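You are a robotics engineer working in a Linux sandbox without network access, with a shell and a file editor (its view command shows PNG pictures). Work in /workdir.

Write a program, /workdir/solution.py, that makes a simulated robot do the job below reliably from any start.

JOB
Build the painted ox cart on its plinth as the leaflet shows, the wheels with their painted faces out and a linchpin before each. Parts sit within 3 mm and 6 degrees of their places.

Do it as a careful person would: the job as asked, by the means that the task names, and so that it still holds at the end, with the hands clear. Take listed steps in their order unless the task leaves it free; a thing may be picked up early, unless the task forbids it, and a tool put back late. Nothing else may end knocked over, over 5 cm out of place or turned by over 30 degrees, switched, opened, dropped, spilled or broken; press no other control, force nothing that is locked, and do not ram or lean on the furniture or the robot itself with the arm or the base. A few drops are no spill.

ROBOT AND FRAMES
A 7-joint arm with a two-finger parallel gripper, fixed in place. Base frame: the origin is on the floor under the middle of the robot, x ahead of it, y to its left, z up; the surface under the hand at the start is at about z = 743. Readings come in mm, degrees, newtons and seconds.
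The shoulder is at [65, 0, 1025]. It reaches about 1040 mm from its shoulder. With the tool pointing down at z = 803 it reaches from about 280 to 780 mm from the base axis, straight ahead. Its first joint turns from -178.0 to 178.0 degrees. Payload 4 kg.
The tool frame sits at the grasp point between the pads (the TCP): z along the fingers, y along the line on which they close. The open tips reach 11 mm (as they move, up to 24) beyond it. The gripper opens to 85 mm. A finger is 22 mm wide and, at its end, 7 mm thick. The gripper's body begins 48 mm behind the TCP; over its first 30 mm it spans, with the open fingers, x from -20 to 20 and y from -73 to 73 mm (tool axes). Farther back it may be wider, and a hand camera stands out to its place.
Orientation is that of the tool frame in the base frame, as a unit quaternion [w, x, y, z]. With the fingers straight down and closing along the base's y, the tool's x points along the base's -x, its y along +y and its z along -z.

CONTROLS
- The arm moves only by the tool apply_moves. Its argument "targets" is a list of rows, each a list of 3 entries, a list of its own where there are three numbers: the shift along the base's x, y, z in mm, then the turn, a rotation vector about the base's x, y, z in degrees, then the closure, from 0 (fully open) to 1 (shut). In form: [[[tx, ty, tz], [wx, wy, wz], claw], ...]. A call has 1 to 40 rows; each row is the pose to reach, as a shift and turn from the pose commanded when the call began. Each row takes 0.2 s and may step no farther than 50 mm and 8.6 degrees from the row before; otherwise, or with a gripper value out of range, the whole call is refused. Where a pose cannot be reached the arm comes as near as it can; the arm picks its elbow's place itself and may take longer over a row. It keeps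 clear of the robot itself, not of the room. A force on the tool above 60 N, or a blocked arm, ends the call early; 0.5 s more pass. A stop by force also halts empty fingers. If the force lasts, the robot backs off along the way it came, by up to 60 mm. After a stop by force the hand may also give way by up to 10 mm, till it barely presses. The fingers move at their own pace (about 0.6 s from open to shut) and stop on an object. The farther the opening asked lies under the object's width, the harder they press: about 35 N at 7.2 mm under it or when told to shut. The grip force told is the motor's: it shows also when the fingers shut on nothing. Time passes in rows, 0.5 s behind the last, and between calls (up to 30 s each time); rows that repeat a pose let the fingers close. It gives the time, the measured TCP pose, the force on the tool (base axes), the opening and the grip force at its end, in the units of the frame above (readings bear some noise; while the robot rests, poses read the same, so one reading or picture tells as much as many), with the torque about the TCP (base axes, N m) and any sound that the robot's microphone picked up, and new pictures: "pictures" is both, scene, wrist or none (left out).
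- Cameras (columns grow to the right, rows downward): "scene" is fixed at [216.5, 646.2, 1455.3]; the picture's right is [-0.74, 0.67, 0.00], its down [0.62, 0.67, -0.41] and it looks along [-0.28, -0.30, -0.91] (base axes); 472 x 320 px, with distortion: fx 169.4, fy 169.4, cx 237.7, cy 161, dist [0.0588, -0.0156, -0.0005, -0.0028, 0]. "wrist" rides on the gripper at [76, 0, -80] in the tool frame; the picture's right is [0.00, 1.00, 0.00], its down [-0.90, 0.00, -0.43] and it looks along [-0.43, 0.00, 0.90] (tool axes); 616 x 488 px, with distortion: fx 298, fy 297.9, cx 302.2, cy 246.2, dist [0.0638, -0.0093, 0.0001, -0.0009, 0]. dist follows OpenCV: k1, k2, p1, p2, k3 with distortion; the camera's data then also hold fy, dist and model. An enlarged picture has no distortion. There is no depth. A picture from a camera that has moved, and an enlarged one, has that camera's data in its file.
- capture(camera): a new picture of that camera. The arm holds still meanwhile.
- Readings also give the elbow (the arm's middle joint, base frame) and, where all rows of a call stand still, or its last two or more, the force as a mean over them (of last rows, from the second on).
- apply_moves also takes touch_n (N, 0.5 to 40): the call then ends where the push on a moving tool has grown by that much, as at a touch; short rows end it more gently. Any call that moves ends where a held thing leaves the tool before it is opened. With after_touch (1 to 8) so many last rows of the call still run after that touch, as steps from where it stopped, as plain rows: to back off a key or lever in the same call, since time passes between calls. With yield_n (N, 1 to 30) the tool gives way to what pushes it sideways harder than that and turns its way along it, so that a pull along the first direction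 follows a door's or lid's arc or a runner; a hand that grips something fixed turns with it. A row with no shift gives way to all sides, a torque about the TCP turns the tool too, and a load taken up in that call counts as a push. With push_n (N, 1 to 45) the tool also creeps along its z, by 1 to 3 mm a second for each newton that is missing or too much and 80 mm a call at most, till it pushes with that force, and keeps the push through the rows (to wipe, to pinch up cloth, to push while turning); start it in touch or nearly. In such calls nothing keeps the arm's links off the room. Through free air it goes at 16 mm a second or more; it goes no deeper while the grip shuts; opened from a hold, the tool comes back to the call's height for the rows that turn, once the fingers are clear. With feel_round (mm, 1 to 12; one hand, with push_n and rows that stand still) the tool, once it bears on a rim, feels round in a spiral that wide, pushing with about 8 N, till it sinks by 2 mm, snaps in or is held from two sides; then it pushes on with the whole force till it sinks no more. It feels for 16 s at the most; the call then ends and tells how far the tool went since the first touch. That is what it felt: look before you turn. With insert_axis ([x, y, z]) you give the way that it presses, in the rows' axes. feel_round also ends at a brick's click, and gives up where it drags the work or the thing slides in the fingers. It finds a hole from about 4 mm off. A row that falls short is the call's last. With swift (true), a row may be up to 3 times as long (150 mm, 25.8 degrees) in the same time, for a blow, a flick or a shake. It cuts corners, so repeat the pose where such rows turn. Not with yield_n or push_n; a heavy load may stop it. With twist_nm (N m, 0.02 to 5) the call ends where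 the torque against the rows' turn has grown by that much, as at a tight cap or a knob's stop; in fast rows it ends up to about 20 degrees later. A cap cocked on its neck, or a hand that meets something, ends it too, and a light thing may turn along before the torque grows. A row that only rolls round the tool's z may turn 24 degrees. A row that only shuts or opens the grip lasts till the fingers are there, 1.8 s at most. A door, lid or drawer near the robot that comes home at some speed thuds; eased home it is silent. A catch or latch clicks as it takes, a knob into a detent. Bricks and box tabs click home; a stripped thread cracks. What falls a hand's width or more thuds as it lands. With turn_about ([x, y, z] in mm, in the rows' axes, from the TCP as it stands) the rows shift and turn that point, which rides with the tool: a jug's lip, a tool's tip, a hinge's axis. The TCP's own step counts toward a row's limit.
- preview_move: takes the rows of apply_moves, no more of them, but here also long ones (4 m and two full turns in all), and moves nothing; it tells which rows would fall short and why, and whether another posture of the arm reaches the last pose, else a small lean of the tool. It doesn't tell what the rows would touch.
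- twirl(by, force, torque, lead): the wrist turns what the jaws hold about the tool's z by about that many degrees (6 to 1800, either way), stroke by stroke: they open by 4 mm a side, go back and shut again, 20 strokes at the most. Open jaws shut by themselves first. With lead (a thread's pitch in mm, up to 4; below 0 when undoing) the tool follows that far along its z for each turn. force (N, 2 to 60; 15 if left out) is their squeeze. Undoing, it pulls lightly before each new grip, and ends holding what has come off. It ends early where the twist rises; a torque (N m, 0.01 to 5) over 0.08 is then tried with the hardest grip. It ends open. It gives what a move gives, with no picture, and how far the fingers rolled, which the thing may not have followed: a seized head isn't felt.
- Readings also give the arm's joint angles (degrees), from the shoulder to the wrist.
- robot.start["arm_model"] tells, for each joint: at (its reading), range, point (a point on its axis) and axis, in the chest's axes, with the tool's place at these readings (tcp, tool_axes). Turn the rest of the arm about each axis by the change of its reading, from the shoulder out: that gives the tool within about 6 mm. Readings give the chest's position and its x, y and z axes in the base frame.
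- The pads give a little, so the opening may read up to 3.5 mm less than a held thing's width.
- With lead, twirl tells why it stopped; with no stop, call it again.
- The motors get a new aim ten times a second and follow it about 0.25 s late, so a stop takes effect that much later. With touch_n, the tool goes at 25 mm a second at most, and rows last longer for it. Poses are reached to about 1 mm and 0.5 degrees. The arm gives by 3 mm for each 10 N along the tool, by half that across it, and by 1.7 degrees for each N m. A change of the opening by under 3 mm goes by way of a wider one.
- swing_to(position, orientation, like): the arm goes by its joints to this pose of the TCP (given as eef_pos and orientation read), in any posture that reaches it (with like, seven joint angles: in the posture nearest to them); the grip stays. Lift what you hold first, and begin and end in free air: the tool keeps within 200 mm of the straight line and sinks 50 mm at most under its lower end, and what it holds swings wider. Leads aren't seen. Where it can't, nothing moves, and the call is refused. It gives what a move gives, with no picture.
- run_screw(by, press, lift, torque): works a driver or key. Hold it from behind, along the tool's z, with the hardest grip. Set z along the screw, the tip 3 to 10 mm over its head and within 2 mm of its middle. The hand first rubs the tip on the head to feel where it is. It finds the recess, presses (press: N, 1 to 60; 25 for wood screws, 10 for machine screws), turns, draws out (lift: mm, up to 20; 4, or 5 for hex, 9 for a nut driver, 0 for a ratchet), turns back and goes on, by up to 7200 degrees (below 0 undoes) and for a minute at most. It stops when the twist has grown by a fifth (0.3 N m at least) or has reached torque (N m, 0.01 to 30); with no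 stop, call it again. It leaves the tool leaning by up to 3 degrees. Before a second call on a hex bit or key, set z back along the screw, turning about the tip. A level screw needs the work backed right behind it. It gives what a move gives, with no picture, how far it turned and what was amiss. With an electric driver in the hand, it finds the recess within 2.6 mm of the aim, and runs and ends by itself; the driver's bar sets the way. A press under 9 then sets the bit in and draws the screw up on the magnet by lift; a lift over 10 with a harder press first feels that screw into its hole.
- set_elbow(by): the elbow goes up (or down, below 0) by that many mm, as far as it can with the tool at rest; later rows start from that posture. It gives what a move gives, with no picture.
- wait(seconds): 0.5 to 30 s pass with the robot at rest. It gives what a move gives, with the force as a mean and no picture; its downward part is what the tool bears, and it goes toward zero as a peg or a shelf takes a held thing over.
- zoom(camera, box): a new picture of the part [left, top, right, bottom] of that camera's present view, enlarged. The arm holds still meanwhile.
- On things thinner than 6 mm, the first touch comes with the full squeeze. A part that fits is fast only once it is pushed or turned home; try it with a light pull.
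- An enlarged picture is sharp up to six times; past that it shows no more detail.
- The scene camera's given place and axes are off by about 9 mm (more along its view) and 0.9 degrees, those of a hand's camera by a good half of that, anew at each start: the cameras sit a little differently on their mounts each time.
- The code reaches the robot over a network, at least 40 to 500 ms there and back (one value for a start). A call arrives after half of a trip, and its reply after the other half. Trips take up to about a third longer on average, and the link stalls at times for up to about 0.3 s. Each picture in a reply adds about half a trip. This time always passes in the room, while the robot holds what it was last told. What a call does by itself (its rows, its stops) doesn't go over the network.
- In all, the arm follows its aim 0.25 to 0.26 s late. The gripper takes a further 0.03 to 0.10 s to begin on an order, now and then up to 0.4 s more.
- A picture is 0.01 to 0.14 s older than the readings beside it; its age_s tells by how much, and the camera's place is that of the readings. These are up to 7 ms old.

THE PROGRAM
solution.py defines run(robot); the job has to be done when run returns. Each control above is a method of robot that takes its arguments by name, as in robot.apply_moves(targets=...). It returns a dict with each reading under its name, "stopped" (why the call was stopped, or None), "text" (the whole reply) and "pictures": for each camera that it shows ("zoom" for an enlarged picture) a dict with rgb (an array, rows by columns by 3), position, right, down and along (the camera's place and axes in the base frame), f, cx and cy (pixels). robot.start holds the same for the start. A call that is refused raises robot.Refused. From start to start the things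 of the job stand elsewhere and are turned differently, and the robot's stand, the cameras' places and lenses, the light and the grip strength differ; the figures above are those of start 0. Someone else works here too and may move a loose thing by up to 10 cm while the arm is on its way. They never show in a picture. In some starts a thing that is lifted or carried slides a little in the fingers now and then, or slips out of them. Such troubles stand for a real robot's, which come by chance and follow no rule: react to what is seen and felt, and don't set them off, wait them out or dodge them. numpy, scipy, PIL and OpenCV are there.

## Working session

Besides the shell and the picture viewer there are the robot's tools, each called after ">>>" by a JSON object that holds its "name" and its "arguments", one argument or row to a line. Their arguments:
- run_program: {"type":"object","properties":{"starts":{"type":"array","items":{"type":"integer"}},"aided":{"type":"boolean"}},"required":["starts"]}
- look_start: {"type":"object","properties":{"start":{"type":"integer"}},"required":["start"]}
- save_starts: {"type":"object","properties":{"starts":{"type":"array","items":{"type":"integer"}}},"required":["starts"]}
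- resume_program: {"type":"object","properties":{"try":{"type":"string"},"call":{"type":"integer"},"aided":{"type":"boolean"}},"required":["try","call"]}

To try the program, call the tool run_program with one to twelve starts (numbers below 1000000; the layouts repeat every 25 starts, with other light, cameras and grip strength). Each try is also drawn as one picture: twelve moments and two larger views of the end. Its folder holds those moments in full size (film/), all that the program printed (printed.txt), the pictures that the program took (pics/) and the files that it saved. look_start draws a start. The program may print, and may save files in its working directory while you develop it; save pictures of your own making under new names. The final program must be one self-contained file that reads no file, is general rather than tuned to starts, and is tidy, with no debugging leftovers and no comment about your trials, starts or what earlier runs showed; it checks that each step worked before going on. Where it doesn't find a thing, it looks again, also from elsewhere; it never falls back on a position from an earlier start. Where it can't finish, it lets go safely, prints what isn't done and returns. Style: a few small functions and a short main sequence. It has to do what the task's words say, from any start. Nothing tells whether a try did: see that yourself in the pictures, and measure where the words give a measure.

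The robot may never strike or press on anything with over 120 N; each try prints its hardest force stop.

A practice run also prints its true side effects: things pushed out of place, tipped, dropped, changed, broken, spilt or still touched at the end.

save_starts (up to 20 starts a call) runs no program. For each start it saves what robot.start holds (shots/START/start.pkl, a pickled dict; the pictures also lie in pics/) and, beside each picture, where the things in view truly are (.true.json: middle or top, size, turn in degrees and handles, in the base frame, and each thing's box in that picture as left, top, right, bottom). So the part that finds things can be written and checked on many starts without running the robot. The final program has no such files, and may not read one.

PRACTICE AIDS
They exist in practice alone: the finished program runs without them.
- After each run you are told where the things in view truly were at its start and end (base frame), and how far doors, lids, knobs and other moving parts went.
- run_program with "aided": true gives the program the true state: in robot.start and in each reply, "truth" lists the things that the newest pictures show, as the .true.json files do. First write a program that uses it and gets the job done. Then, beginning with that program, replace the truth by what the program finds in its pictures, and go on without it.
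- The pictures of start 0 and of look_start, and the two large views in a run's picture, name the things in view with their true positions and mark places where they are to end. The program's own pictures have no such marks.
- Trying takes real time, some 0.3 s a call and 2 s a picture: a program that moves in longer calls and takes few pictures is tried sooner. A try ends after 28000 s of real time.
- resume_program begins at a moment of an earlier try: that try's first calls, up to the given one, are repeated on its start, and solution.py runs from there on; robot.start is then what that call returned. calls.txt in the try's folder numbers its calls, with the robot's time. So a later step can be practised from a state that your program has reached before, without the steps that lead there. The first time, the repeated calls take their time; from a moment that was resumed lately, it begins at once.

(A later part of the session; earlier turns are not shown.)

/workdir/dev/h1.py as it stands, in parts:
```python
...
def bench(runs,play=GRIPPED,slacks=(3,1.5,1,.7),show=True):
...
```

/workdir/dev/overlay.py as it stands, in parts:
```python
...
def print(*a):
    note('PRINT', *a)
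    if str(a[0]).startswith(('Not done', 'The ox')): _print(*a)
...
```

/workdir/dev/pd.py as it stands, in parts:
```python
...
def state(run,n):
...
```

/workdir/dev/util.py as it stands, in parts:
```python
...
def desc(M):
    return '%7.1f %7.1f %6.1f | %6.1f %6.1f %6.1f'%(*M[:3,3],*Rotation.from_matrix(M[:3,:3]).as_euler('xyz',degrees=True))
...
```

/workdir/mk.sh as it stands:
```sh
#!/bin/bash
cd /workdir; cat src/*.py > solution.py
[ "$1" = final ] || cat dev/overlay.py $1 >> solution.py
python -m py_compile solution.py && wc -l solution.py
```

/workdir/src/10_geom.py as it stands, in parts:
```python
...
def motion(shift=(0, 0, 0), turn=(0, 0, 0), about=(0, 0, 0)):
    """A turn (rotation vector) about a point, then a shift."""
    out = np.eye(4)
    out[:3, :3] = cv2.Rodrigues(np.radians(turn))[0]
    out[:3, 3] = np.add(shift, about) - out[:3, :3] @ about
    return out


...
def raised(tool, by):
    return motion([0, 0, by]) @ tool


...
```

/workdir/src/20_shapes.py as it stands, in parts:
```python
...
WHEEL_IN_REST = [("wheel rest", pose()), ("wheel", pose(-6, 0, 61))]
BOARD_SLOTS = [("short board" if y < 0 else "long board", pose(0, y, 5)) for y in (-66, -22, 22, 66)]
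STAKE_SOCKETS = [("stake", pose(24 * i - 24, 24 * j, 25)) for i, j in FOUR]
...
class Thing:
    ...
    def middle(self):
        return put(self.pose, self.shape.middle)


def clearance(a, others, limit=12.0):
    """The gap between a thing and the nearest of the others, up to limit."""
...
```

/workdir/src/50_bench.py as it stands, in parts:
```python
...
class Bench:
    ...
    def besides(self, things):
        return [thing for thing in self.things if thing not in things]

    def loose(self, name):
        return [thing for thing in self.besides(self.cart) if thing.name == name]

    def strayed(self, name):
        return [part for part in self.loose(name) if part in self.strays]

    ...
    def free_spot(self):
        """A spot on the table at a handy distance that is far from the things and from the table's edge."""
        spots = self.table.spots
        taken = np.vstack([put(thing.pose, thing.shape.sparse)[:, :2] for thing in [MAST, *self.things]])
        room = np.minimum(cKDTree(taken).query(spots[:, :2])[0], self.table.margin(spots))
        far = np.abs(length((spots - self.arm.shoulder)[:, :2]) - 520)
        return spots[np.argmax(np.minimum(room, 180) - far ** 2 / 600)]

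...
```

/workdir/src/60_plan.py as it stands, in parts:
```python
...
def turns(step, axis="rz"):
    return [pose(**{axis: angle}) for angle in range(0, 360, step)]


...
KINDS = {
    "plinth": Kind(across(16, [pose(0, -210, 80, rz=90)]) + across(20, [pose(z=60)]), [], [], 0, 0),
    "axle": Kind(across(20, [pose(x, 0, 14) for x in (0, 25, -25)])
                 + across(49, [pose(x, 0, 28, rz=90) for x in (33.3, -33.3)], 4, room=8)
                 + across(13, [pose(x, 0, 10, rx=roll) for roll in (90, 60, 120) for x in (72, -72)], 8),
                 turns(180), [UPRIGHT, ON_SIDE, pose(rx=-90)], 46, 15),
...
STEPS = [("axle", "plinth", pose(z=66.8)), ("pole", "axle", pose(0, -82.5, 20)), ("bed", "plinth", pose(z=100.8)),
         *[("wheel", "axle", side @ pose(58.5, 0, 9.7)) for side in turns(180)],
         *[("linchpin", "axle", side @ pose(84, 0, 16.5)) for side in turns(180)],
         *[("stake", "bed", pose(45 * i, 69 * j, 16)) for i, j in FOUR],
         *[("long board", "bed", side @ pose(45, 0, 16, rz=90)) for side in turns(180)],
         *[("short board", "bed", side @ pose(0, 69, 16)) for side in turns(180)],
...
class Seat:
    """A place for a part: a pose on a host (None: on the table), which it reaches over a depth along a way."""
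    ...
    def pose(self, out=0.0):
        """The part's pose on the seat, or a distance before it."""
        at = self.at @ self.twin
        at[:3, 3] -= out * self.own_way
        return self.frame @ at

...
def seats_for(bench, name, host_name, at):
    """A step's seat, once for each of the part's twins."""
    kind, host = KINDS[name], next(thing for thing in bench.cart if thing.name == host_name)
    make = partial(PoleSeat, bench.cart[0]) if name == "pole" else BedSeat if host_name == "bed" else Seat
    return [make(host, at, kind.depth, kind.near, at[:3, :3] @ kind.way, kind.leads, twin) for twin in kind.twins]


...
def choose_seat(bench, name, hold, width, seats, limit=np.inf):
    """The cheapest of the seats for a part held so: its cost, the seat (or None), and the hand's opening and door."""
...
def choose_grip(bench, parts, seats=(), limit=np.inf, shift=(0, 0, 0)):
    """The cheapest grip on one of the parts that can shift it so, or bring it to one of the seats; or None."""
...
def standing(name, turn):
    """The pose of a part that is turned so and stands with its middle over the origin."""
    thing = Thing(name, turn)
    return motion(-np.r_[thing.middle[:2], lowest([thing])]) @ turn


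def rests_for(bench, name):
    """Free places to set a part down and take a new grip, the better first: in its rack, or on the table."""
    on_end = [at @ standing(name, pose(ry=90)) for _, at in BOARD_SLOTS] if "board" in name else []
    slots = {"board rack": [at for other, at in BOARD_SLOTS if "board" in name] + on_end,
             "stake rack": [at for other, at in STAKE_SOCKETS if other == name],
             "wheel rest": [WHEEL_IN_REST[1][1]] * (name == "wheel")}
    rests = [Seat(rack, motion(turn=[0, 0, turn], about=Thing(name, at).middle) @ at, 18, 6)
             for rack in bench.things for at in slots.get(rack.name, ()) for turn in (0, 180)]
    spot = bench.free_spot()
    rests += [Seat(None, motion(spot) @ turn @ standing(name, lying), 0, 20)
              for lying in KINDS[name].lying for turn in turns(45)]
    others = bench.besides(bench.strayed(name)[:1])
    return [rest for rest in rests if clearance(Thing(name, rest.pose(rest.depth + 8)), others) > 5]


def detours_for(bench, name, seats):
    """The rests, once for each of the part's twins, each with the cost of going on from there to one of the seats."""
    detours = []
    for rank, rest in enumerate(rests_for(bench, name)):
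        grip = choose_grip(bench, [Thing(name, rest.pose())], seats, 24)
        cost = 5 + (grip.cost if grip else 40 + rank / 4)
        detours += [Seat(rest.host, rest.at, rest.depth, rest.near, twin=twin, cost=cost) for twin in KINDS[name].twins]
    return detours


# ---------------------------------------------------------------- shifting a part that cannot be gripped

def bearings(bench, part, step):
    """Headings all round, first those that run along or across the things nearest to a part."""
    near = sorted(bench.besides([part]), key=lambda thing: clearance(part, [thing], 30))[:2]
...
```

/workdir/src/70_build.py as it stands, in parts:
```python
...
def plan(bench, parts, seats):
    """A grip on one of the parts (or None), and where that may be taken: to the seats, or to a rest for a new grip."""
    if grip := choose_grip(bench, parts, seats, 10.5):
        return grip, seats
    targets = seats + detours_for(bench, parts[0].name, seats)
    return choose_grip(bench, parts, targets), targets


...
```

```bash
cd /workdir; cat src/30_vision.py src/35_search.py
```

```text
# ---------------------------------------------------------------- seeing

def tint(rgb):
    """Two measures of hue and a weak one of brightness, which shading changes little."""
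    total = rgb.sum(-1) + 30
    return np.stack([(rgb[..., 0] - rgb[..., 1]) / total, (rgb[..., 2] - rgb[..., 1]) / total,
                     0.1 * np.log(total)], -1)


TINTS = tint(np.array(list(PAINTS.values()), np.float32))


class Lens:
    """What is learnt about the wrist camera: its true place against the reported one, and its colour cast."""

    def __init__(self):
        self.mount, self.gains = np.eye(4), np.ones(3, np.float32)

    def balance(self, views):
        """Sets the gains so that the table has its known colour."""
        rgb = np.vstack([view.rgb[::4, ::4].reshape(-1, 3) for view in views])
        table = rgb[length(tint(rgb) - TINTS[PAINT["table"]]) < 0.08]
        self.gains = np.float32(PAINTS["table"] / np.median(table, axis=0))


class View:
    """A picture without distortion, with the things that ride with the camera and block its sight."""

    def __init__(self, picture, lens, riders=()):
        self.lens, self.riders = lens, list(riders)
        self.focal = np.array([picture["f"], picture.get("fy", picture["f"])])
        self.centre = np.array([picture["cx"], picture["cy"]])
        self.reported = pose_of(picture["position"], np.c_[picture["right"], picture["down"], picture["along"]])
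        self.rgb = np.ascontiguousarray(picture["rgb"]).astype(np.float32)
        self.size = np.array(self.rgb.shape[1::-1])
        if "dist" in picture:
            matrix, bend = np.r_[np.c_[np.diag(self.focal), self.centre], [[0, 0, 1]]], np.array(picture["dist"], float)
            plain = cv2.getOptimalNewCameraMatrix(matrix, bend, self.size.tolist(), 0)[0]
            self.rgb = cv2.undistort(self.rgb, matrix, bend, None, plain)
            self.focal, self.centre = plain.diagonal()[:2], plain[:2, 2]

    @property
    def pose(self):
        return self.reported @ self.lens.mount

    @cached_property
    def free(self):
        """A mask, at a quarter of the size, of where no rider blocks the sight."""
        pixels = np.mgrid[0:self.size[0]:4, 0:self.size[1]:4].T
        depth, _ = cast(self.riders, self.pose[:3, 3], self.rays(pixels.reshape(-1, 2)))
        return cv2.erode(np.isinf(depth).reshape(pixels.shape[:2]).astype(np.float32), np.ones((7, 7)))

    def project(self, points):
        local = put(inv(self.pose), points)
        return local[..., :2] / np.maximum(local[..., 2:], 1.0) * self.focal + self.centre

    def rays(self, pixels):
        return unit(np.c_[(pixels - self.centre) / self.focal, np.ones(len(pixels))]) @ self.pose[:3, :3].T

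    def shows(self, pixels, margin=2):
        return ((pixels > margin) & (pixels < self.size - 1 - margin)).all(-1)

    def colours(self, pixels):
        return cv2.remap(self.rgb, pixels.astype(np.float32), None, cv2.INTER_LINEAR,
                         borderMode=cv2.BORDER_REPLICATE) * self.lens.gains


def cast(things, origin, rays):
    """For rays from a point: the distance to the first thing met, and its paint."""
    depth, paint = np.full(len(rays), np.inf), np.full(len(rays), PAINT["table"])
    for thing in things:
        to_middle = thing.middle - origin
        near = np.flatnonzero(to_middle @ to_middle - (rays @ to_middle) ** 2 < thing.shape.radius ** 2)
        if len(near):
            reach, met = thing.shape.hit(put(inv(thing.pose), origin), rays[near] @ thing.pose[:3, :3])
            first = reach < depth[near]
            depth[near[first]], paint[near[first]] = reach[first], met[first]
    return depth, paint


def outline(thing, view, scene):
    """Visible points of a thing's outline, their outward directions in the picture, and the paints on both sides."""
    shape, eye = thing.shape, view.pose[:3, 3]
    sight = shape.points - put(inv(thing.pose), eye)
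    rim = np.flatnonzero((sight * shape.normal_a).sum(1) * (sight * shape.normal_b).sum(1) < 0)
    pixels = view.project(put(thing.pose, shape.points[rim]))
    rim, pixels = rim[view.shows(pixels, 4)], pixels[view.shows(pixels, 4)]
    spaced = np.unique(np.c_[pixels // 4, shape.edge_paints[rim]], axis=0, return_index=True)[1]
    rim, pixels = rim[spaced], pixels[spaced]
    points = shape.points[rim]
    normals = unit(view.project(put(thing.pose, points + 0.1 * shape.along[rim])) - pixels)[:, ::-1] * [1, -1]
    back = np.abs((sight[rim] * shape.normal_a[rim]).sum(1, keepdims=True)) * shape.normal_b[rim]
    back += np.abs((sight[rim] * shape.normal_b[rim]).sum(1, keepdims=True)) * shape.normal_a[rim]
    normals *= np.sign(((view.project(put(thing.pose, points + 0.1 * unit(back))) - pixels) * normals).sum(1))[:, None]
    scene = [thing] + [t for t in [*scene, *view.riders] if t is not thing]
    distance = length(sight[rim])
    ahead, _ = cast(scene, eye, view.rays(pixels + 0.05 * normals))
    behind, outer = cast(scene, eye, view.rays(pixels + 1.5 * normals))
    _, inner = cast(scene, eye, view.rays(pixels - 1.5 * normals))
    keep = (ahead > distance - 0.7) & (inner == shape.edge_paints[rim]) & (outer != PAINT["hand"])
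    keep &= (outer != inner) | (behind > distance + 8)
    return points[keep], normals[keep], inner[keep], outer[keep]


def match_edges(view, pixels, normals, inner, outer, span):
    """Looks along each normal for an edge between the expected paints; gives its offset and a weight."""
    steps = np.arange(-span - 3, span + 3.1, 0.5)
    line = pixels[:, None] + steps[:, None] * normals[:, None]
    rgb = sum(view.colours(line + k * normals[:, None, ::-1] * [1, -1]) for k in (-1, 0, 1)) / 3
    emphasis = np.where(inner[:, None, None] == PAINT["hole"], [0.2, 0.2, 1.3], 1.0)
    tints = tint(rgb) * emphasis
    inside, outside = (tints[:, :-10] + tints[:, 2:-8]) / 2, (tints[:, 8:-2] + tints[:, 10:]) / 2
    change = rgb[:, 7:-3] - rgb[:, 3:-7]
    strength = length(change - 0.6 * change.mean(-1, keepdims=True))
    own, expected = TINTS[inner][:, None] * emphasis, (TINTS[inner] - TINTS[outer])[:, None] * emphasis
    size = length(expected) + 0.02
    as_expected = np.clip(((inside - outside) * expected).sum(-1) / size ** 2, 0, 0.6) / 0.6
    leaves_own = np.clip((length(outside - own) - length(inside - own)) / 0.15, 0, 1)
    score = np.maximum(as_expected, 0.7 * leaves_own) + 0.3 * (inner == outer)[:, None]
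    score *= strength / (strength + 8) / (1 + (length(inside - own) / 0.2) ** 4)
    score *= 1 - 0.25 * (steps[5:-5] / span) ** 2
    before, here, after = strength[:, :-2], strength[:, 1:-1], strength[:, 2:]
    score = score[:, 1:-1] * ((here >= before) & (here > after))
    best = np.arange(len(pixels)), score.argmax(1)
    before, here, after = before[best], here[best], after[best]
    offset = steps[6:-6][best[1]] + np.clip(0.25 * (before - after) / (before - 2 * here + after - 1e-6), -0.5, 0.5)
    return offset, np.where(score[best] > 0.12, score[best], 0)


class Body:
    """Things that move as one in a fit. play is how far they may shift and turn along the axes of frame."""

    def __init__(self, things, play, frame=None):
        self.things, self.play = things, np.array(play, float)
        self.frame = motion(things[0].middle) if frame is None else frame
        self.moved, self.quality, self.seen = np.zeros(6), 0.0, 0

    def move(self, step):
        change = self.frame @ motion(step[:3], step[3:]) @ inv(self.frame)
        self.moved += step
        for thing in self.things:
            thing.pose = change @ thing.pose


def edge_terms(body, view, scene, slack):
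    """For each outline point: its sort, its miss in pixels, its weight, and how body and camera change the miss."""
    parts = [(thing, *outline(thing, view, scene)) for thing in body.things]
    points = np.vstack([put(thing.pose, local) for thing, local, *_ in parts])
    if len(points) < 5:
        return np.zeros(0, int), np.zeros(0), np.zeros(0), np.zeros((0, 6)), np.zeros((0, 6))
    normals, inner, outer = (np.concatenate([part[i] for part in parts]) for i in (2, 3, 4))
    local = put(inv(view.pose), points)
    span = np.clip(round(slack * view.focal[0] / np.median(local[:, 2])), 2, 45)
    offset, weight = match_edges(view, view.project(points), normals, inner, outer, span)
    pull = normals * view.focal / local[:, 2:]
    pull = np.c_[pull, -(pull * local[:, :2]).sum(1) / local[:, 2]]
    in_frame = pull @ view.pose[:3, :3].T @ body.frame[:3, :3]
    lever = put(inv(body.frame), points)
    sorts = 4 * inner + np.int32(np.round(heading(normals.T) / 90) % 4)
    return (sorts, offset, weight, np.c_[in_frame, np.radians(np.cross(lever, in_frame))],
            -np.c_[pull, np.radians(np.cross(local, pull))])


def fit(bodies, views, scene, slacks=(6, 3, 1.5, 0.7), mount_play=0.0):
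    """Moves the bodies (and, given play, the camera on its mount) till their outlines lie on the pictures' edges.

    Each slack is how far, in mm, one round looks for the edges. A body's quality is the share of its outline found;
    edges of a rare sort, by paint and direction, count for more.
    """
    play = np.concatenate([body.play for body in bodies] + [mount_play * np.array([5, 5, 5, 0.6, 0.6, 0.6])])
    lens, mount_moved = views[0].lens, np.zeros(6)
    for slack in slacks:
        sorts, misses, weights, rows, owners, scales = [], [], [], [], [], []
        for (i, body), view in itertools.product(enumerate(bodies), views):
            sort, miss, weight, by_body, by_mount = edge_terms(body, view, scene, slack)
            row = np.zeros((len(miss), len(play)))
            row[:, 6 * i:6 * i + 6], row[:, -6:] = by_body, by_mount
            sorts.append(sort), misses.append(miss), rows.append(row * play), owners.append(np.full(len(miss), i))
            weights.append(weight * min(1.0, 60 / (len(miss) + 1)))
            scales.append(length(by_body[:, :3]))
        sort, miss, weight, owner, scale = map(np.concatenate, (sorts, misses, weights, owners, scales))
        rows = np.vstack(rows)
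        moved = np.concatenate([body.moved for body in bodies] + [mount_moved]) / np.maximum(play, 1e-9)
        step = np.zeros(len(play))
        for share in (1, 0.7, 0.5, 0.35, 0.25, 0.2, 0.15, 0.15):
            trust = weight / (1 + ((miss - rows @ step) / np.maximum(share * slack * scale, 0.7)) ** 2) ** 2
            step = np.linalg.solve(rows.T * trust @ rows + np.eye(len(play)), rows.T @ (trust * miss) - moved)
        found = (weight > 0) & (np.abs(miss - rows @ step) < np.maximum(1.2, 0.5 * scale))
        step *= play
        for i, body in enumerate(bodies):
            body.move(step[6 * i:6 * i + 6])
            body.seen = (owner == i).sum()
            counts, hits = (np.bincount(sort[owner == i], w) for w in (None, found[owner == i]))
            body.quality = (hits / np.sqrt(counts + 4)).sum() / max((counts / np.sqrt(counts + 4)).sum(), 3)
        mount_moved += step[-6:]
        lens.mount = lens.mount @ motion(step[-6:-3], step[-3:])
    return bodies[0].quality


def resemblance(tints, paint):
    if paint == PAINT["motley"]:
        return 0.5 * (1 - resemblance(tints, PAINT["table"]))
    if paint == PAINT["flower"]:
        return np.maximum(resemblance(tints, PAINT["motley"]), resemblance(tints, PAINT["orange"]))
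    miss = tints - TINTS[paint]
    return np.exp(np.einsum("...i,...i", miss, miss) / -0.012)


def spread_out(points, count):
    """The indices of so many of the points, as far apart as can be."""
    chosen, gap = [], length(points - points.mean(0))
    for _ in range(count):
        chosen.append(gap.argmax())
        gap = np.minimum(gap if len(chosen) > 1 else np.inf, length(points - points[chosen[-1]]))
    return chosen


def top_view(things):
    """For each paint, spots (x, y, height) that show from above of things on a table at z = 0, or around them."""
    corners = np.vstack([put(thing.pose, thing.shape.corners) for thing in things])
    first, last = corners.min(0)[:2] - 16, corners.max(0)[:2] + 16
    step = max(1.0, length(last - first) / 200)
    x, y = np.meshgrid(np.arange(first[0], last[0], step), np.arange(first[1], last[1], step))
    eye = np.r_[(first + last) / 2, 1e5]
    depth, paint = cast(things, eye, unit(np.c_[x.ravel(), y.ravel(), np.zeros(x.size)] - eye))
    spots = np.c_[x.ravel(), y.ravel(), 8 * np.round(np.nan_to_num(eye[2] - depth, neginf=0) / 8)]
    covered, low = np.isfinite(depth), spots[:, 2] < 130
    inset, gap, low_gap = (step * cv2.distanceTransform(np.uint8(mask).reshape(x.shape), cv2.DIST_L2, 3).ravel()
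                           for mask in (covered, ~covered, ~(covered & low)))
    usable = (inset > min(4, inset.max() / 4)) & low | (gap > 8) & (low_gap < 13)
    by_paint = {one: spots[usable & (paint == one)] for one in set(paint[usable]) - PATTERNS - {PAINT["hole"]}}
    return {one: own[spread_out(own[:, :2], int(min(np.sqrt(len(own)) * step, 50)) + 1)]
            for one, own in by_paint.items()}


def expectation(view, things):
    """Two maps at half the picture's size: how far off the known things are, and how well they explain its colours."""
    pixels = np.mgrid[0:view.size[0]:2, 0:view.size[1]:2].T
    coarse = pixels[::2, ::2]
    depth, paint = (cv2.resize(np.float32(one).reshape(coarse.shape[:2]), pixels.shape[1::-1], interpolation=0)
                    for one in cast(things, view.pose[:3, 3], view.rays(coarse.reshape(-1, 2))))
    tints, explained = tint(view.colours(pixels)), np.zeros_like(depth)
    for one in set(np.unique(paint).astype(int)) - {PAINT["table"]}:
        near = cv2.dilate(np.uint8(paint == one), np.ones((5, 5))) > 0
        explained[near] = np.maximum(explained[near], resemblance(tints[near], one))
    return np.minimum(depth, 1e4), explained


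class Overview:
    """Maps of a square of the table: how well the pictures show a paint that is new there, at a height over a cell."""

    def __init__(self, views, centre, half, table, known):
        self.views, self.table, self.cell = views, table, max(2.0, half / 150)
        self.expected = [expectation(view, known) for view in views]
        steps = np.arange(-half, half, self.cell)
        self.grid = np.stack(np.meshgrid(centre[0] + steps, centre[1] + steps, indexing="ij"), -1)
        self.size, self.border = len(steps), int(320 / self.cell)
        self.maps = {}

    def add_level(self, height, paints):
        points = np.dstack([self.grid, np.full((self.size, self.size), self.table + height)])
        likes, frees = [], []
        for view, maps in zip(self.views, self.expected):
            at = np.float32(view.project(points))
            depth, explained = (cv2.remap(one, at / 2, None, cv2.INTER_NEAREST) for one in maps)
            free = cv2.remap(view.free, at / 4, None, cv2.INTER_LINEAR)
            free[depth < length(points - view.pose[:3, 3]) - 30] = 0
            tints = tint(view.colours(at))
            bare = resemblance(tints, PAINT["table"])
            likes.append([free * np.maximum(bare, explained) if paint == PAINT["table"] else
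                          free * np.maximum(resemblance(tints, paint) - explained, 0) * (1 - bare ** 2)
                          for paint in paints])
            frees.append(free)
        for paint, like in zip(paints, np.swapaxes(likes, 0, 1)):
            like = like.max(0) if paint == PAINT["table"] else like.sum(0) / np.maximum(sum(frees), 1)
            self.maps[height, paint] = cv2.GaussianBlur(like + 0.1 * (1 - np.max(frees, 0)), (0, 0), 0.6)

    def scores(self, spots, yaws):
        """For each yaw: the mean, geometric over the paints, of the likeness at the spots when moved to each cell."""
        needed = {(height, paint) for paint, own in spots.items() for height in own[:, 2]}
        for level in {height for height, _ in needed - set(self.maps)}:
            self.add_level(level, [paint for height, paint in needed if height == level])
        padded = {key: np.pad(self.maps[key], self.border) for key in needed}
        total = np.zeros((len(yaws), self.size, self.size), np.float32)
        for (k, yaw), (paint, own) in itertools.product(enumerate(yaws), spots.items()):
            cells = np.int32(put(pose(rz=yaw), own) / self.cell + self.border + 0.5)
            summed = sum(padded[height, paint][i:i + self.size, j:j + self.size]
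                         for (i, j, _), height in zip(cells, own[:, 2]))
            total[k] += np.log(summed / len(own) + 0.03) * len(own) ** 0.5
        return np.exp(total / sum(len(own) ** 0.5 for own in spots.values()))

    def matches(self, things, others):
        """Free places for the things' common origin where the colours agree, the best first, each with its score."""
        yaws, near = np.arange(0, 360, 6), int(20 / self.cell)
        scores = self.scores(top_view(things), yaws)
        for other in others:
            cells = np.int32((put(other.pose, other.shape.corners)[:, :2] - self.grid[0, 0]) / self.cell)
            scores *= cv2.fillConvexPoly(np.ones_like(scores[0]), cv2.convexHull(cells[:, ::-1].copy()), 0)
        for _ in range(40):
            k, i, j = np.unravel_index(scores.argmax(), scores.shape)
            yield scores[k, i, j], pose(*self.grid[i, j], self.table, rz=yaws[k])
            scores[np.abs(wrap(yaws - yaws[k])) < 50, max(i - near, 0):i + near, max(j - near, 0):j + near] = 0


def search(kit, overview, others):
    """The best place on the table for a kit of (name, pose) among other things: its rating, and the things there."""
    found = []
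    for score, place in overview.matches([Thing(*item) for item in kit], others):
        things = [Thing(name, place @ at) for name, at in kit]
        if len(found) == 8 or any(rating ** 2 > score for rating, _ in found):
            break
        if clearance(things[0], others) > -4:
            quality = fit([Body(things, [10, 10, 0, 0, 0, 8])], overview.views, others + things, (12, 6, 3, 2))
            found.append((np.sqrt(quality * score) * (clearance(things[0], others) > -2), things))
    return max(found, key=lambda entry: entry[0], default=(0.0, []))


def faces_right(wheel, views, scene):
    """Tells whether the pictures show the wheel's painted face, which is less orange, where its pose has it."""
    ring, vote = rod([(0, 24), (0, 33), (0, 42)], pose(ry=90)), 0.0
    for view, side in itertools.product(views, (-1, 1)):
        points, eye = put(wheel.pose, ring + [6 + 6.2 * side, 0, 0]), view.pose[:3, 3]
        facing, pixels = side * unit(eye - points) @ wheel.pose[:3, 0], view.project(points)
        depth, _ = cast([*scene, *view.riders], eye, unit(points - eye))
        seen = view.shows(pixels) & (facing > 0.15) & (depth > length(points - eye) - 2)
        vote += side * (0.2 - tint(view.colours(pixels[None])[0])[seen, 0]).sum()
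    return vote >= 0
```

```bash
cd /workdir; cat src/37_locate.py; ls runs | tail -30; ls dev; cat dev/hp.py dev/pd.py dev/util.py
```

```text
SQUARE_TURNS = Rotation.create_group("O")
TUMBLING = [5, 5, 5, 10, 10, 10]


class Table:
    """The table's top under some things: its height, the spots of it that the pictures show, and its sides."""

    def __init__(self, views, things):
        self.height = np.median([lowest([thing]) for thing in things])
        spots, bare = np.insert(np.mgrid[-500:1400:10, -1000:1400:10].T * 1.0, 2, self.height, -1), 0
        for view in views:
            pixels = view.project(spots)
            bare += view.shows(pixels) & (resemblance(tint(view.colours(pixels)), PAINT["table"]) > 0.8)
        _, labels, stats, _ = cv2.connectedComponentsWithStats(cv2.erode(np.uint8(bare > 0), np.ones((3, 3))))
        self.spots = spots[labels == 1 + stats[1:, cv2.CC_STAT_AREA].argmax()]
        corners = [put(thing.pose, thing.shape.corners) for thing in things]
        self.sides = ConvexHull(np.vstack([self.spots, *corners])[:, :2]).equations

    def margin(self, points):
        """How far inside the table's edge the points are."""
        return -(points[..., :2] @ self.sides[:, :2].T + self.sides[:, 2]).max(-1)


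class Evidence:
    """For each paint and pixel of a picture: how much better that paint explains it than the known things do.

    The leaflet and the room beyond the table may be of any colour.
    """

    def __init__(self, view, known, table):
        pixels = np.mgrid[0:view.size[0]:2, 0:view.size[1]:2].T
        self.view, self.eye, tints = view, np.float32(view.pose[:3, 3]), tint(view.colours(pixels))
        depth, explained = expectation(view, known)
        rays = view.rays(pixels.reshape(-1, 2)).reshape(*depth.shape, 3)
        to_table = (self.eye[2] - table.height) / np.maximum(-rays[..., 2], 0.01)
        beyond = (table.margin(self.eye + rays * to_table[..., None]) < 0) & (depth > to_table)
        printed = expectation(view, [thing for thing in known if thing.name == "leaflet"])[0] < 1e4
        explained = np.max([explained, resemblance(tints, PAINT["table"]), beyond,
                            cv2.dilate(np.uint8(printed), np.ones((9, 9)))], 0)
        free = cv2.remap(view.free, np.float32(pixels / 4), None, cv2.INTER_LINEAR)
        self.depth = np.float32(np.minimum(depth, to_table))
        self.gains = np.float32([free * np.log((resemblance(tints, paint) + 0.08) / (explained + 0.08))
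                                 for paint in PAINT.values()])

    def at(self, points, paints):
        """The gain of these paints at these points; none where they are hidden."""
        pixels = self.view.project(points)
        column, row = np.moveaxis(np.int32(np.clip(pixels / 2 + 0.5, 0, self.view.size // 2 - 1)), -1, 0)
        seen = self.view.shows(pixels) & (self.depth[row, column] > length(points - self.eye) - 8)
        return seen * self.gains[paints, row, column]


def support(shape, middles, turns, evidence, every=1):
    """How much the pictures speak for a shape at each of many poses."""
    points, normals, paints = (one[::every] for one in shape.skin)
    axes = np.float32(np.swapaxes(turns, 1, 2))
    points, normals = points @ axes + np.float32(middles[:, None]), normals @ axes
    return sum((np.maximum(np.einsum("ijk,ijk->ij", normals, unit(one.eye - points)), 0)
                * one.at(points, paints)).mean(1) for one in evidence)


def first_guesses(shape, evidence, table, rng, count):
    """Poses that have some point of the shape where the pictures show its paint and nothing known explains it."""
    points, _, paints = shape.skin
    own, spots = rng.integers(len(points), size=(len(evidence), 60000)), []
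    for one in evidence:
        pixels = rng.uniform(0, one.view.size - 1, (60000, 2))
        reach = one.depth[tuple(np.int32(pixels / 2).T[::-1])] - rng.exponential(25, 60000)
        spots.append(one.eye + one.view.rays(pixels) * reach[:, None])
    own, spots = own.ravel(), np.vstack(spots)
    merit = sum(one.at(spots, paints[own]) for one in evidence) + rng.gumbel(size=len(own)) * 0.7
    best = np.argsort(-merit * (spots[:, 2] > table))[:count]
    yaws = Rotation.from_rotvec(rng.uniform(0, 7, (count, 1)) * [0, 0, 1])
    tilts = Rotation.from_rotvec(rng.normal(size=(count, 3)) * rng.choice([0.02, 0.6], (count, 1)))
    turns = tilts * yaws * SQUARE_TURNS[rng.integers(24, size=count)]
    return spots[best] - turns.apply(points[own[best]]), turns.as_matrix()


def climb(shape, middles, turns, evidence, table, rng, scales, every):
    """Nudges many poses at random by these scales in turn, and keeps each nudge that the pictures favour."""
    hull = shape.corners[ConvexHull(shape.corners).vertices] - shape.middle
    scores = np.full(len(middles), -np.inf)
    for scale in (0, *scales):
        nudge = rng.normal(size=(len(middles), 6)) * scale * (rng.random((len(middles), 6)) < 0.5)
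        new_turns = turns @ Rotation.from_rotvec(nudge[:, 3:] / length(np.cross(np.eye(3), shape.high - shape.middle))
                                                 ).as_matrix()
        new_middles = middles + nudge[:, :3]
        new_middles[:, 2] = np.maximum(new_middles[:, 2], table - (new_turns[:, 2] @ hull.T).min(1))
        new_scores = support(shape, new_middles, new_turns, evidence, every)
        better = new_scores > scores
        middles[better], turns[better], scores[better] = new_middles[better], new_turns[better], new_scores[better]
    order = np.argsort(-scores)
    return middles[order], turns[order], scores[order]


def distinct(shape, middles, turns, count):
    """The first so many poses that differ from each other by some mm at least."""
    marks, chosen = box(*zip(shape.low - shape.middle, shape.high - shape.middle)) @ np.swapaxes(turns, 1, 2), []
    marks += middles[:, None]
    for i in range(len(marks)):
        if len(chosen) < count and (length(marks[chosen] - marks[i]).max(1) > 10).all():
            chosen.append(i)
    return [pose_of(middles[i] - turns[i] @ shape.middle, turns[i]) for i in chosen]


def rolled_up(name, at):
    """The same pose, but that a round part is rolled about its axis to a set side up."""
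    up = at[2, :3]
    rolls = {"wheel": pose(rx=heading([up[2], -up[1]])), "linchpin": pose(rz=heading(-up))}
    return at @ rolls.get(name, pose())


def laid_flat(name, at, table, within):
    """The nearest pose with one of a part's axes upright, and on the table if it is within so far of it."""
    part = Thing(name, rolled_up(name, at))
    k = np.abs(part.pose[2, :3]).argmax()
    axis = part.pose[:3, k] * np.sign(part.pose[2, k])
    turn = unit(np.cross(axis, [0, 0, 1])) * np.degrees(np.arccos(min(axis[2], 1)))
    part.pose = motion(turn=turn, about=part.middle) @ part.pose
    sink = table - lowest([part])
    return raised(part.pose, sink) if sink > -within else part.pose


def flips(shape):
    """The square turns about a shape's middle after which it fills about the same box."""
    half = shape.high - shape.middle
    return [motion(turn=turn.as_rotvec(degrees=True), about=shape.middle) for turn in SQUARE_TURNS
            if np.abs(turn.apply(half)) @ unit(half) > 0.9 * shape.radius]


def likely_poses(shape, evidence, table, hints):
    """Some poses that the colours speak for, the best first, and how much they speak for that one."""
    rng, size = np.random.default_rng(len(evidence)), shape.radius ** 0.5
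    middles, turns = first_guesses(shape, evidence, table, rng, 1500)
    middles, turns, _ = climb(shape, middles, turns, evidence, table, rng, [1.5 * size] * 12, 3)
    middles, turns, _ = climb(shape, middles[:300], turns[:300], evidence, table, rng, np.linspace(size, 2, 40), 2)
    poses = np.array([at @ flip for at in distinct(shape, middles, turns, 8) for flip in flips(shape)] + hints)
    middles, turns, scores = climb(shape, poses[:, :3] @ np.r_[shape.middle, 1], poses[:, :3, :3], evidence, table, rng,
                                   np.geomspace(0.6 * size, 1, 70), 1)
    return distinct(shape, middles, turns, 10), scores[0]


def buried(part, things):
    """The share of a part that would be inside other things."""
    points, normals, _ = part.shape.skin
    inner = put(part.pose, points - 2 * normals + part.shape.middle)
    return np.any([thing.shape.heights(put(inv(thing.pose), inner)) < 1 for thing in things], axis=0).mean()


def locate(name, views, known, table, guess, places):
    """Finds a part however it lies among known things: gives a rating and its pose.

    The guess is tried too. The places that it may have dropped into, and for a board the rack's slots, are favoured.
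    """
    shape, evidence, table = SHAPES[name], [Evidence(view, known, table) for view in views], table.height
    racks = [thing for thing in known if thing.name == "board rack" and "board" in name]
    places = places + [rack.pose @ at for rack in racks for _, at in BOARD_SLOTS]
    starts, best_colour = likely_poses(shape, evidence, table, [guess, *places])

    def attempt(start, play, bonus):
        part = Thing(name, start)
        body = Body([part], play)
        quality = fit([body], views, known, (6, 3, 1.5, 1)) * min(body.seen / shape.radius / 1.5, 1)
        lack = best_colour - support(shape, part.middle[None], part.pose[None, :3, :3], evidence)[0]
        share = np.clip(1 - lack / max(best_colour, shape.radius * len(views) / 1500), 0.01, 1)
        return quality * share ** 0.5 + bonus - 2 * max(buried(part, known) - 0.3, 0), rolled_up(name, part.pose)

    found = sorted((attempt(start, TUMBLING, 0) for start in [*starts, guess, *places]), key=lambda entry: -entry[0])
    for flat in ([laid_flat(name, at, table, 4) for _, at in found[1:6]]
                 + [laid_flat(name, found[0][1] @ flip, table, 9) for flip in flips(shape)]):
        on_table = lowest([Thing(name, flat)]) < table + 0.1
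        found.append(attempt(flat, [5, 5, 0 if on_table else 5, 0, 0, 10], 0.04 + 0.06 * on_table))
    return max(found + [attempt(place, [5, 5, 0, 3, 3, 3], 0.12) for place in places], key=lambda entry: entry[0])


024_start6
024_start7
024_start9
025_start100
025_start101
025_start102
025_start103
025_start104
025_start105
025_start106
025_start107
025_start108
025_start109
025_start110
025_start111
026_start103
027_start200
027_start201
027_start202
027_start203
027_start204
027_start205
027_start206
027_start207
027_start208
027_start209
027_start210
027_start211
028_start0
029_start0
b1.py
b2.py
cal1.py
crop.py
data.py
dr.py
drops.py
e_drop.py
e_hub.py
e_slip.py
eng.py
g1.py
g2.py
g3.py
gaps.py
h1.py
h2.py
hp.py
hw.py
inh.py
inject.py
l1.py
l2.pkl
l2.py
l3.py
l4.pkl
l4.py
l5.py
last.py
lp.py
m2.py
m3.py
map.py
n1.py
overlay.py
p1.py
p2.py
p3.py
p4.py
p5.py
p6.py
pb.py
pd.py
q1.py
q2.py
rect.py
rect2.py
resume.py
rs.sh
s2.pkl
show.py
shows.py
skip.py
sv.py
t1.py
t10.py
t2.py
t3.py
t4.py
t5.py
t6.py
t7.py
t8.py
t9.py
tri.py
util.py
v1.py
v2.py
v3.py
w1.py
w2.py
x1.pkl
x2.py
from pd import *
w=Thing('wheel',pose(600,200,762,ry=90))
seen=set()
for g in grips_on(w,0):
    if g.width==48:
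        price,op,door=room_for(g.tool,48,w,[])
        corner=lowest([Thing('hand',g.tool,hand_shape(48))])-762
        k=(round(lean_of(g.tool)),round(price,1),op,round(corner,1),g.bite)
        if k not in seen: seen.add(k); print(k)
for run,n in (('025_start100',100),('025_start107',97),('025_start108',100),('025_start110',49)):
    b=state(run,n); seats=seats_for(b,*STEPS[4]); parts=[p for p in b.loose('wheel') if len(b.group_of(p))==1]; b.strays=set(parts)
    t=time.time(); g,T=plan(b,parts,seats); print(run,desc(parts[0].pose),g and (round(g.cost,1),g.width,desc(g.tool),g.opening),round(time.time()-t))
    if g:
        c,seat,op,door=choose_seat(b,'wheel',g.hold,g.width,T); print('   ',round(c,1),seat.host and seat.host.name,desc(seat.pose()@g.hold),op,door)
from util import *
def note(*a): pass
def state(run,n):
    R=loadrec(run); r=R[n-1]; b=bench_at(r)
    b.table=table_of(R,b)
    for things,q in r['fits']:
        for name,P in things:
            c=[t for t in b.things if t.name==name and len(b.group_of(t))==1]
            if c and len(things)==1: c[-1].pose=P
    b.arm.reading['gripper_width']=20
    return b
if __name__=='__main__':
    b=state(sys.argv[1],int(sys.argv[2])); step=int(sys.argv[3]); name=STEPS[step][0]
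    seats=seats_for(b,*STEPS[step]); parts=b.loose(name); print(b.table.height,[desc(p.pose) for p in parts])
    t=time.time(); g=choose_grip(b,parts); print('any grip',g and (g.cost,g.width,desc(g.tool),g.opening),time.time()-t)
    t=time.time(); D=detours_for(b,name,seats); print(len(D),time.time()-t)
    for d in D[::len(KINDS[name].twins)]: print('  ',d.host and d.host.name,desc(d.pose()),round(d.cost,1))
    t=time.time(); g=choose_grip(b,parts,seats+D); print('grip',g and (g.cost,g.width,desc(g.tool),g.opening),time.time()-t)
import glob,json,sys,pickle,time,os
import numpy as np
from PIL import Image
np.set_printoptions(suppress=True,precision=2,linewidth=160)
for _f in sorted(glob.glob('/workdir/src/*.py')): exec(compile(open(_f).read(),_f,'exec'))
sys.path.insert(0,'/workdir')
from mont import mont
def loadpic(f):
    d=json.load(open(f[:-3]+'json')); d={k:(np.array(v) if isinstance(v,list) else v) for k,v in d.items()}; d['rgb']=np.array(Image.open(f).convert('RGB')); return d
CAM0=pose_of([77,0,-82],np.c_[[0,1,0],[-.9023,0,-.431],[-.431,0,.9023]])
def loadview(f,lens,w=85):
    v=View(loadpic(f),lens); v.name=f; v.riders=[Thing('hand',v.reported@inv(CAM0),hand_shape(w))]; return v
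def draw(v,things,scene,S=1,crop=None):
    im=cv2.resize(np.clip(v.rgb,0,255).astype(np.uint8),None,fx=S,fy=S,interpolation=cv2.INTER_CUBIC)
    for t in things:
        P,N,a,b=outline(t,v,scene)
        if not len(P): continue
        uv=v.project(put(t.pose,P)); off,w=match_edges(v,uv,N,a,b,3)
        for p,o,ww in zip(uv,off,w):
            c=(0,255,0) if ww>0 and abs(o)<1.2 else (255,255,0) if ww>0 else (255,0,255)
            x,y=((p+.5)*S-.5).round().astype(int); im[y:y+1+(S>1),x:x+1+(S>1)]=c
    return im
def desc(M):
    return '%7.1f %7.1f %6.1f | %6.1f %6.1f %6.1f'%(*M[:3,3],*Rotation.from_matrix(M[:3,:3]).as_euler('xyz',degrees=True))
def loadrec(run):
    d=sorted(glob.glob(f'/workdir/runs/{run}*'),key=len)[0]
    return pickle.load(open(d+'/rec.pkl','rb'))
class FakeRobot: start=pickle.load(open('/workdir/shots/0/start.pkl','rb'))
def bench_at(r):
    b=Bench(FakeRobot); b.groups=[[Thing(*t) for t in g] for g in r['groups']]; b.lens.mount=r['mount']; b.lens.gains=r['gains']
    b.arm.reading=dict(b.arm.reading); b.arm.reading.update(eef_pos=r['tool'][:3,3],orientation=np.roll(Rotation.from_matrix(r['tool'][:3,:3]).as_quat(),1),gripper_width=r['width'])
    if r['held']: b.held=Held(Grip(Thing(r['held'],r['tool']@r['in_hand']),inv(r['anchor']),np.eye(4),0,round(r['width']),5,0),r['anchor'],GRIPPED,[]); b.held.at=r['in_hand']
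    return b
def view_at(r,b=None):
    b=b or bench_at(r); p=dict(r['pic']); p['rgb']=cv2.imdecode(p['rgb'],1); return View(p,b.lens,b.load(r['tool']))
def note(*a): pass

def table_of(R,b):
    fv=[]
    for r in R[:9]:
        bb=bench_at(r); bb.lens=b.lens; fv.append(view_at(r,bb))
    r=next(x for x in R if len(x['groups'])>8 and x['n']>10)
    return Table(fv,[Thing(*g[0]) for g in r['groups'] if g[0][0] not in ('tin','leaflet')])
```

```bash
cd /workdir; cp -r src old/src_030pre; python - <<'E'
import re
p='src/60_plan.py'; s=open(p).read()
a=s.index('def rests_for'); b=s.index('# ---------------------------------------------------------------- shifting')
new='''def rests_for(bench, name):
    """Free places to set a part down and take a new grip, the better first: in its rack, or on the table.

    As a last resort, an axle or yoke that is upside down is let go aslant, so that it falls on its side.
    """
    on_end = [at @ turn @ standing(name, pose(ry=90)) for _, at in BOARD_SLOTS for turn in turns(180)]
    slots = {"board rack": [at for _, at in BOARD_SLOTS] + on_end if "board" in name else [],
             "stake rack": [at for other, at in STAKE_SOCKETS if other == name],
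             "wheel rest": [turn @ WHEEL_IN_REST[1][1] for turn in turns(180) if name == "wheel"]}
    rests = [Seat(rack, at, 18, 6) for rack in bench.things for at in slots.get(rack.name, ())]
    spots = [motion(spot) @ turn for spot in [bench.free_spot()] for turn in turns(45)]
    rests += [Seat(None, spot @ standing(name, lying), 0, 20) for lying in KINDS[name].lying for spot in spots]
    rests += [Seat(None, raised(spot @ standing(name, pose(rx=roll)), 8), 0, 20, cost=40)
              for roll in (130, -130) if name in ("axle", "yoke") for spot in spots]
    others = bench.besides(bench.strayed(name)[:1])
    return [rest for rest in rests if clearance(Thing(name, rest.pose(rest.depth + 8)), others) > 5]


def detours_for(bench, name, seats):
    """The rests, once for each of the part's twins, each with the cost of going on from there to one of the seats."""
    detours = []
    for rank, rest in enumerate(rests_for(bench, name)):
        grip = None if rest.cost else choose_grip(bench, [Thing(name, rest.pose())], seats, 24)
        cost = 5 + rest.cost + (grip.cost if grip else 40 + rank / 4)
        detours += [Seat(rest.host, rest.at, rest.depth, rest.near, twin=twin, cost=cost) for twin in KINDS[name].twins]
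    return detours


'''
s=s[:a]+new+s[b:]
open(p,'w').write(s)
E
grep -n "yoke" runs/025_start100/log.txt | grep -v "fit" | tail -12 | cut -c1-220
```

```text
2452:5279.3 c1884 locate yoke [450, 451, 452, 453] 0.84 [301.0 628.4 767.7 | 180.0 0.0 -13.8] T? t6
2473:5322.9 c1904 locate yoke [454, 455, 456, 457] 1.00 [301.3 628.3 767.7 | 180.0 0.0 166.2] T? t8
2474:5322.9 c1904 drag yoke [300.5 633.0 785.7 | 180.0 0.0 -43.5] [ 0.  0. 25.] [ 6.53 -6.2   0.  ]
2486:5381.4 c1915 PRINT Looking for the yoke.
2506:5421.8 c1934 locate yoke [458, 459, 460, 461] 0.83 [307.5 623.2 767.7 | 180.0 -0.0 166.1] T? t8
2524:5464.1 c1951 locate yoke [462, 463, 464, 465] 0.98 [308.0 623.2 767.7 | 180.0 -0.0 166.2] T? t8
2525:5464.1 c1951 drag yoke [307.2 627.9 785.7 | 180.0 0.0 -43.5] [ 0.  0. 25.] [ 8.69 -2.33  0.  ]
2536:5519.2 c1961 PRINT Looking for the yoke.
2556:5559.7 c1980 locate yoke [466, 467, 468, 469] 0.81 [314.0 621.2 767.7 | -180.0 0.0 166.1] T? t7
2576:5603.4 c1999 locate yoke [470, 471, 472, 473] 1.00 [314.2 621.3 767.7 | 180.0 -0.0 166.1] T? t8
2577:5603.4 c1999 drag yoke [313.3 626.0 785.7 | 180.0 0.0 -43.5] [ 0.  0. 25.] [4.5  7.79 0.  ]
2588:5658.1 c2009 SKIP 15 yoke
```

```bash
cd /workdir/dev; export OMP_NUM_THREADS=1; cat > tp.py <<'E'
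from pd import *
b=state('025_start100',457)
def tryit(b,step,parts):
    name=STEPS[step][0]; seats=seats_for(b,*STEPS[step]); b.strays=set(parts)
    t=time.time(); g,T=plan(b,parts,seats); print(name,desc(parts[0].pose),g and (round(g.cost,1),g.width,desc(g.tool),g.opening),round(time.time()-t))
    if g:
        c,seat,op,door=choose_seat(b,name,g.hold,g.width,T); print('   ->',round(c,1),seat.host and seat.host.name,desc(seat.pose()),'| tool',desc(seat.pose()@g.hold),op,door)
y=b.loose('yoke')[0]; tryit(b,15,[y])
for roll in (90,-90):
  for yaw in (0,60,120):
    y.pose=motion([480,330,b.table.height])@pose(rz=yaw)@standing('yoke',pose(rx=roll)); y.pose=motion(b.free_spot())@pose(rz=yaw)@standing('yoke',pose(rx=roll)); tryit(b,15,[y])
b=state('027_start200',12); a=b.loose('axle')[0]
for roll in (180,90,-90):
  for yaw in (0,70):
    a.pose=motion(np.r_[a.middle[:2],b.table.height])@pose(rz=yaw)@standing('axle',pose(rx=roll)); tryit(b,0,[a])
E
timeout 500 python tp.py; grep -n "look 457\|look 453" ../runs/025_start100/log.txt; cat rs.sh resume.py
```

```text
yoke   301.3   628.3  767.7 |  180.0    0.0  166.2 (np.float64(95.1), 16, '  301.3   628.3  769.4 | -180.0    0.0  -13.8', 32) 10
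   -> 95.1 None   640.0   159.3  773.2 |  130.0    0.0    0.0 | tool   640.0   160.6  774.3 | -130.0    0.0 -180.0 22 [ 0.   22.98 19.28]
yoke   640.0   162.1  751.5 |   90.0    0.0    0.0 (np.float64(22.0), 14, '  594.7   145.3  769.2 |  180.0  -50.0    0.0', 30) 13
   -> 13.6 plinth   229.4   283.5  838.3 |    0.0    0.0  136.5 | tool   250.0   239.5  855.1 |   90.0    0.0 -173.5 30 [  3.39 -29.81   0.  ]
yoke   629.5   156.1  751.5 |   90.0    0.0   60.0 (np.float64(22.0), 14, '  621.4   108.4  769.2 |  180.0  -50.0   60.0', 30) 15
   -> 13.6 plinth   229.4   283.5  838.3 |    0.0    0.0  136.5 | tool   250.0   239.5  855.1 |   90.0    0.0 -173.5 30 [  3.39 -29.81   0.  ]
yoke   639.5   143.9  751.5 |   90.0    0.0  120.0 (np.float64(30.8), 14, '  674.8   110.8  771.3 | -167.7   49.3  -50.6', 30) 20
   -> 13.6 plinth   229.4   283.5  838.3 |    0.0    0.0  136.5 | tool   249.3   237.1  855.1 |  -90.0   -0.0    6.5 30 [  3.39 -29.81  -0.  ]
yoke   640.0   137.9  751.5 |  -90.0    0.0    0.0 (np.float64(31.0), 14, '  675.0   154.7  769.5 |  180.0    0.0    0.0', 30) 14
   -> 27.0 None   571.4   318.6  751.5 |  -90.0   -0.0 -135.0 | tool   558.6   281.9  769.5 | -180.0    0.0 -135.0 30 [ 0. -0. 25.]
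yoke   650.5   143.9  751.5 |  -90.0    0.0   60.0 (np.float64(31.0), 14, '  653.4   182.7  769.5 |  180.0    0.0   60.0', 30) 16
   -> 27.0 None   550.0   292.1  751.5 |  -90.0    0.0  180.0 | tool   515.0   275.3  769.5 |  180.0    0.0  180.0 30 [-0. -0. 25.]
yoke   660.5   156.1  751.5 |  -90.0    0.0  120.0 (np.float64(21.6), 14, '  623.3   186.9  769.2 |  180.0   50.0  120.0', 30) 19
   -> 13.6 plinth   229.4   283.5  838.3 |    0.0    0.0  -43.5 | tool   250.0   239.5  855.1 |  -90.0    0.0    6.5 30 [  3.39 -29.81   0.  ]
axle   580.5   370.6  777.6 |  180.0    0.0    0.0 (np.float64(94.4), 20, '  580.5   370.6  779.7 | -180.0    0.0 -180.0', 36) 47
   -> 94.4 None   520.8   269.2  781.1 |  130.0    0.0   45.0 | tool   519.6   270.4  782.4 | -130.0    0.0 -135.0 36 [-16.25  16.25  19.28]
axle   580.5   370.6  777.6 | -180.0    0.0   70.0 (np.float64(95.8), 20, '  580.5   370.6  779.7 | -180.0    0.0 -110.0', 36) 51
   -> 95.8 None   680.8   259.2  781.1 |  130.0    0.0   45.0 | tool   679.6   260.4  782.4 | -130.0    0.0 -135.0 36 [-16.25  16.25  19.28]
axle   580.5   387.6  753.6 |   90.0    0.0    0.0 (np.float64(32.6), 13, '  652.5   371.2  773.1 | -162.0   -0.0    0.0', 29) 37
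   -> 6.4 plinth   375.6   435.9  810.4 |    0.0    0.0  136.4 | tool   311.2   472.7  830.6 |  120.0    0.0  136.4 29 [-17.92 -18.81  15.  ]
axle   564.5   376.4  753.6 |   90.0    0.0   70.0 (np.float64(21.6), 49, '  590.6   331.4  768.7 |  180.0   20.0  -20.0', 55) 25
   -> 14.3 None   700.0   250.0  743.6 |    0.0    0.0  180.0 | tool   733.3   234.9  783.5 | -180.0  -70.0   90.0 55 [-0.  0. 25.]
axle   580.5   353.5  753.6 |  -90.0    0.0    0.0 (np.float64(33.4), 13, '  652.6   370.6  775.4 |  160.9  -19.0    6.4', 29) 30
   -> 6.7 plinth   375.6   435.9  810.4 |    0.0    0.0  -43.6 | tool   414.1   371.7  831.9 | -118.5   -9.8  -61.1 29 [-24.27 -10.6   14.1 ]
axle   596.5   364.7  753.6 |  -90.0    0.0   70.0 (np.float64(21.2), 49, '  570.4   409.7  768.7 |  180.0   20.0  160.0', 55) 16
   -> 14.3 None   700.0   250.0  743.6 |    0.0    0.0    0.0 | tool   733.3   234.9  783.5 |  180.0  -70.0   90.0 55 [-0.  0. 25.]
2451:5279.3 c1884   look 453 
2472:5322.9 c1904   look 457 
#!/bin/bash
# rs.sh RUN PIC MORE CAP
cd /workdir; (cat dev/resume.py; echo "RUN, PIC, MORE, CAP = '$1', $2, $3, $4") > tmp/rs.py; ./mk.sh tmp/rs.py
python -c "
import pickle; r=pickle.load(open('/workdir/runs/$1/rec.pkl','rb'))[$2-1]; print('call',r['call'],r['doubted'],r['held'],r['width'])"


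# ======== resume (development only) ========
import glob
def _view(r, b):
    p = dict(r['pic']); p['rgb'] = cv2.imdecode(p['rgb'], 1)
    return View(p, b.lens, [Thing('hand', r['tool'], hand_shape(round(r['width'])))])
def restore(robot, run, n):
    """the bench as it was at picture n of a run; resume at the call of that picture"""
    R = pickle.load(open(f'/workdir/runs/{run}/rec.pkl', 'rb')); r = R[n - 1]
    b = Bench(robot); b.groups = [[Thing(*t) for t in g] for g in r['groups']]; b.lens.mount = r['mount']; b.lens.gains = r['gains']
    b.arm.closure = 0.0 if r['width'] > 80 else float(1 - r['width'] / 85); _S['calls'] = r['call']
    f = next(x for x in R if len(x['groups']) > 8 and x['n'] > 10)
    b.table = Table([_view(x, b) for x in R[:9]], [Thing(*g[0]) for g in f['groups'] if g[0][0] not in ('tin', 'leaflet')])
    for part in b.cart[1:]:
        steps = [s for s in range(16) if STEPS[s][0] == part.name]
        b.mounted[part] = min(steps, key=lambda s: length((seats_for(b, *STEPS[s])[0].pose() - part.pose)[:3, 3]))
    for name in r['doubted']:
        part = [g[0] for g in b.groups if g[0].name == name][-1]; b.doubt(part)
    first = min(s for s in range(16) if STEPS[s][0] in (r['doubted'] or [STEPS[undone(b)[0]][0]])) if r['doubted'] else 0
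    for s in undone(b):
        if s < first: b.mounted[Thing(STEPS[s][0], pose(z=-1000))] = s
    return b
def _resumed(robot):
    b = restore(robot, RUN, PIC); step0 = len(b.mounted); n = 0
    while len(b.mounted) < step0 + MORE and _S['calls'] < _S.setdefault('c0', _S['calls']) + CAP and undone(b) and n < 30:
        attempt(b, advance); n += 1
    _print('mounted', len(b.mounted) - step0, 'calls', _S['calls'] - _S['c0'])
    FINISH(b)
FINISH = lambda b: None
_run = _resumed
```

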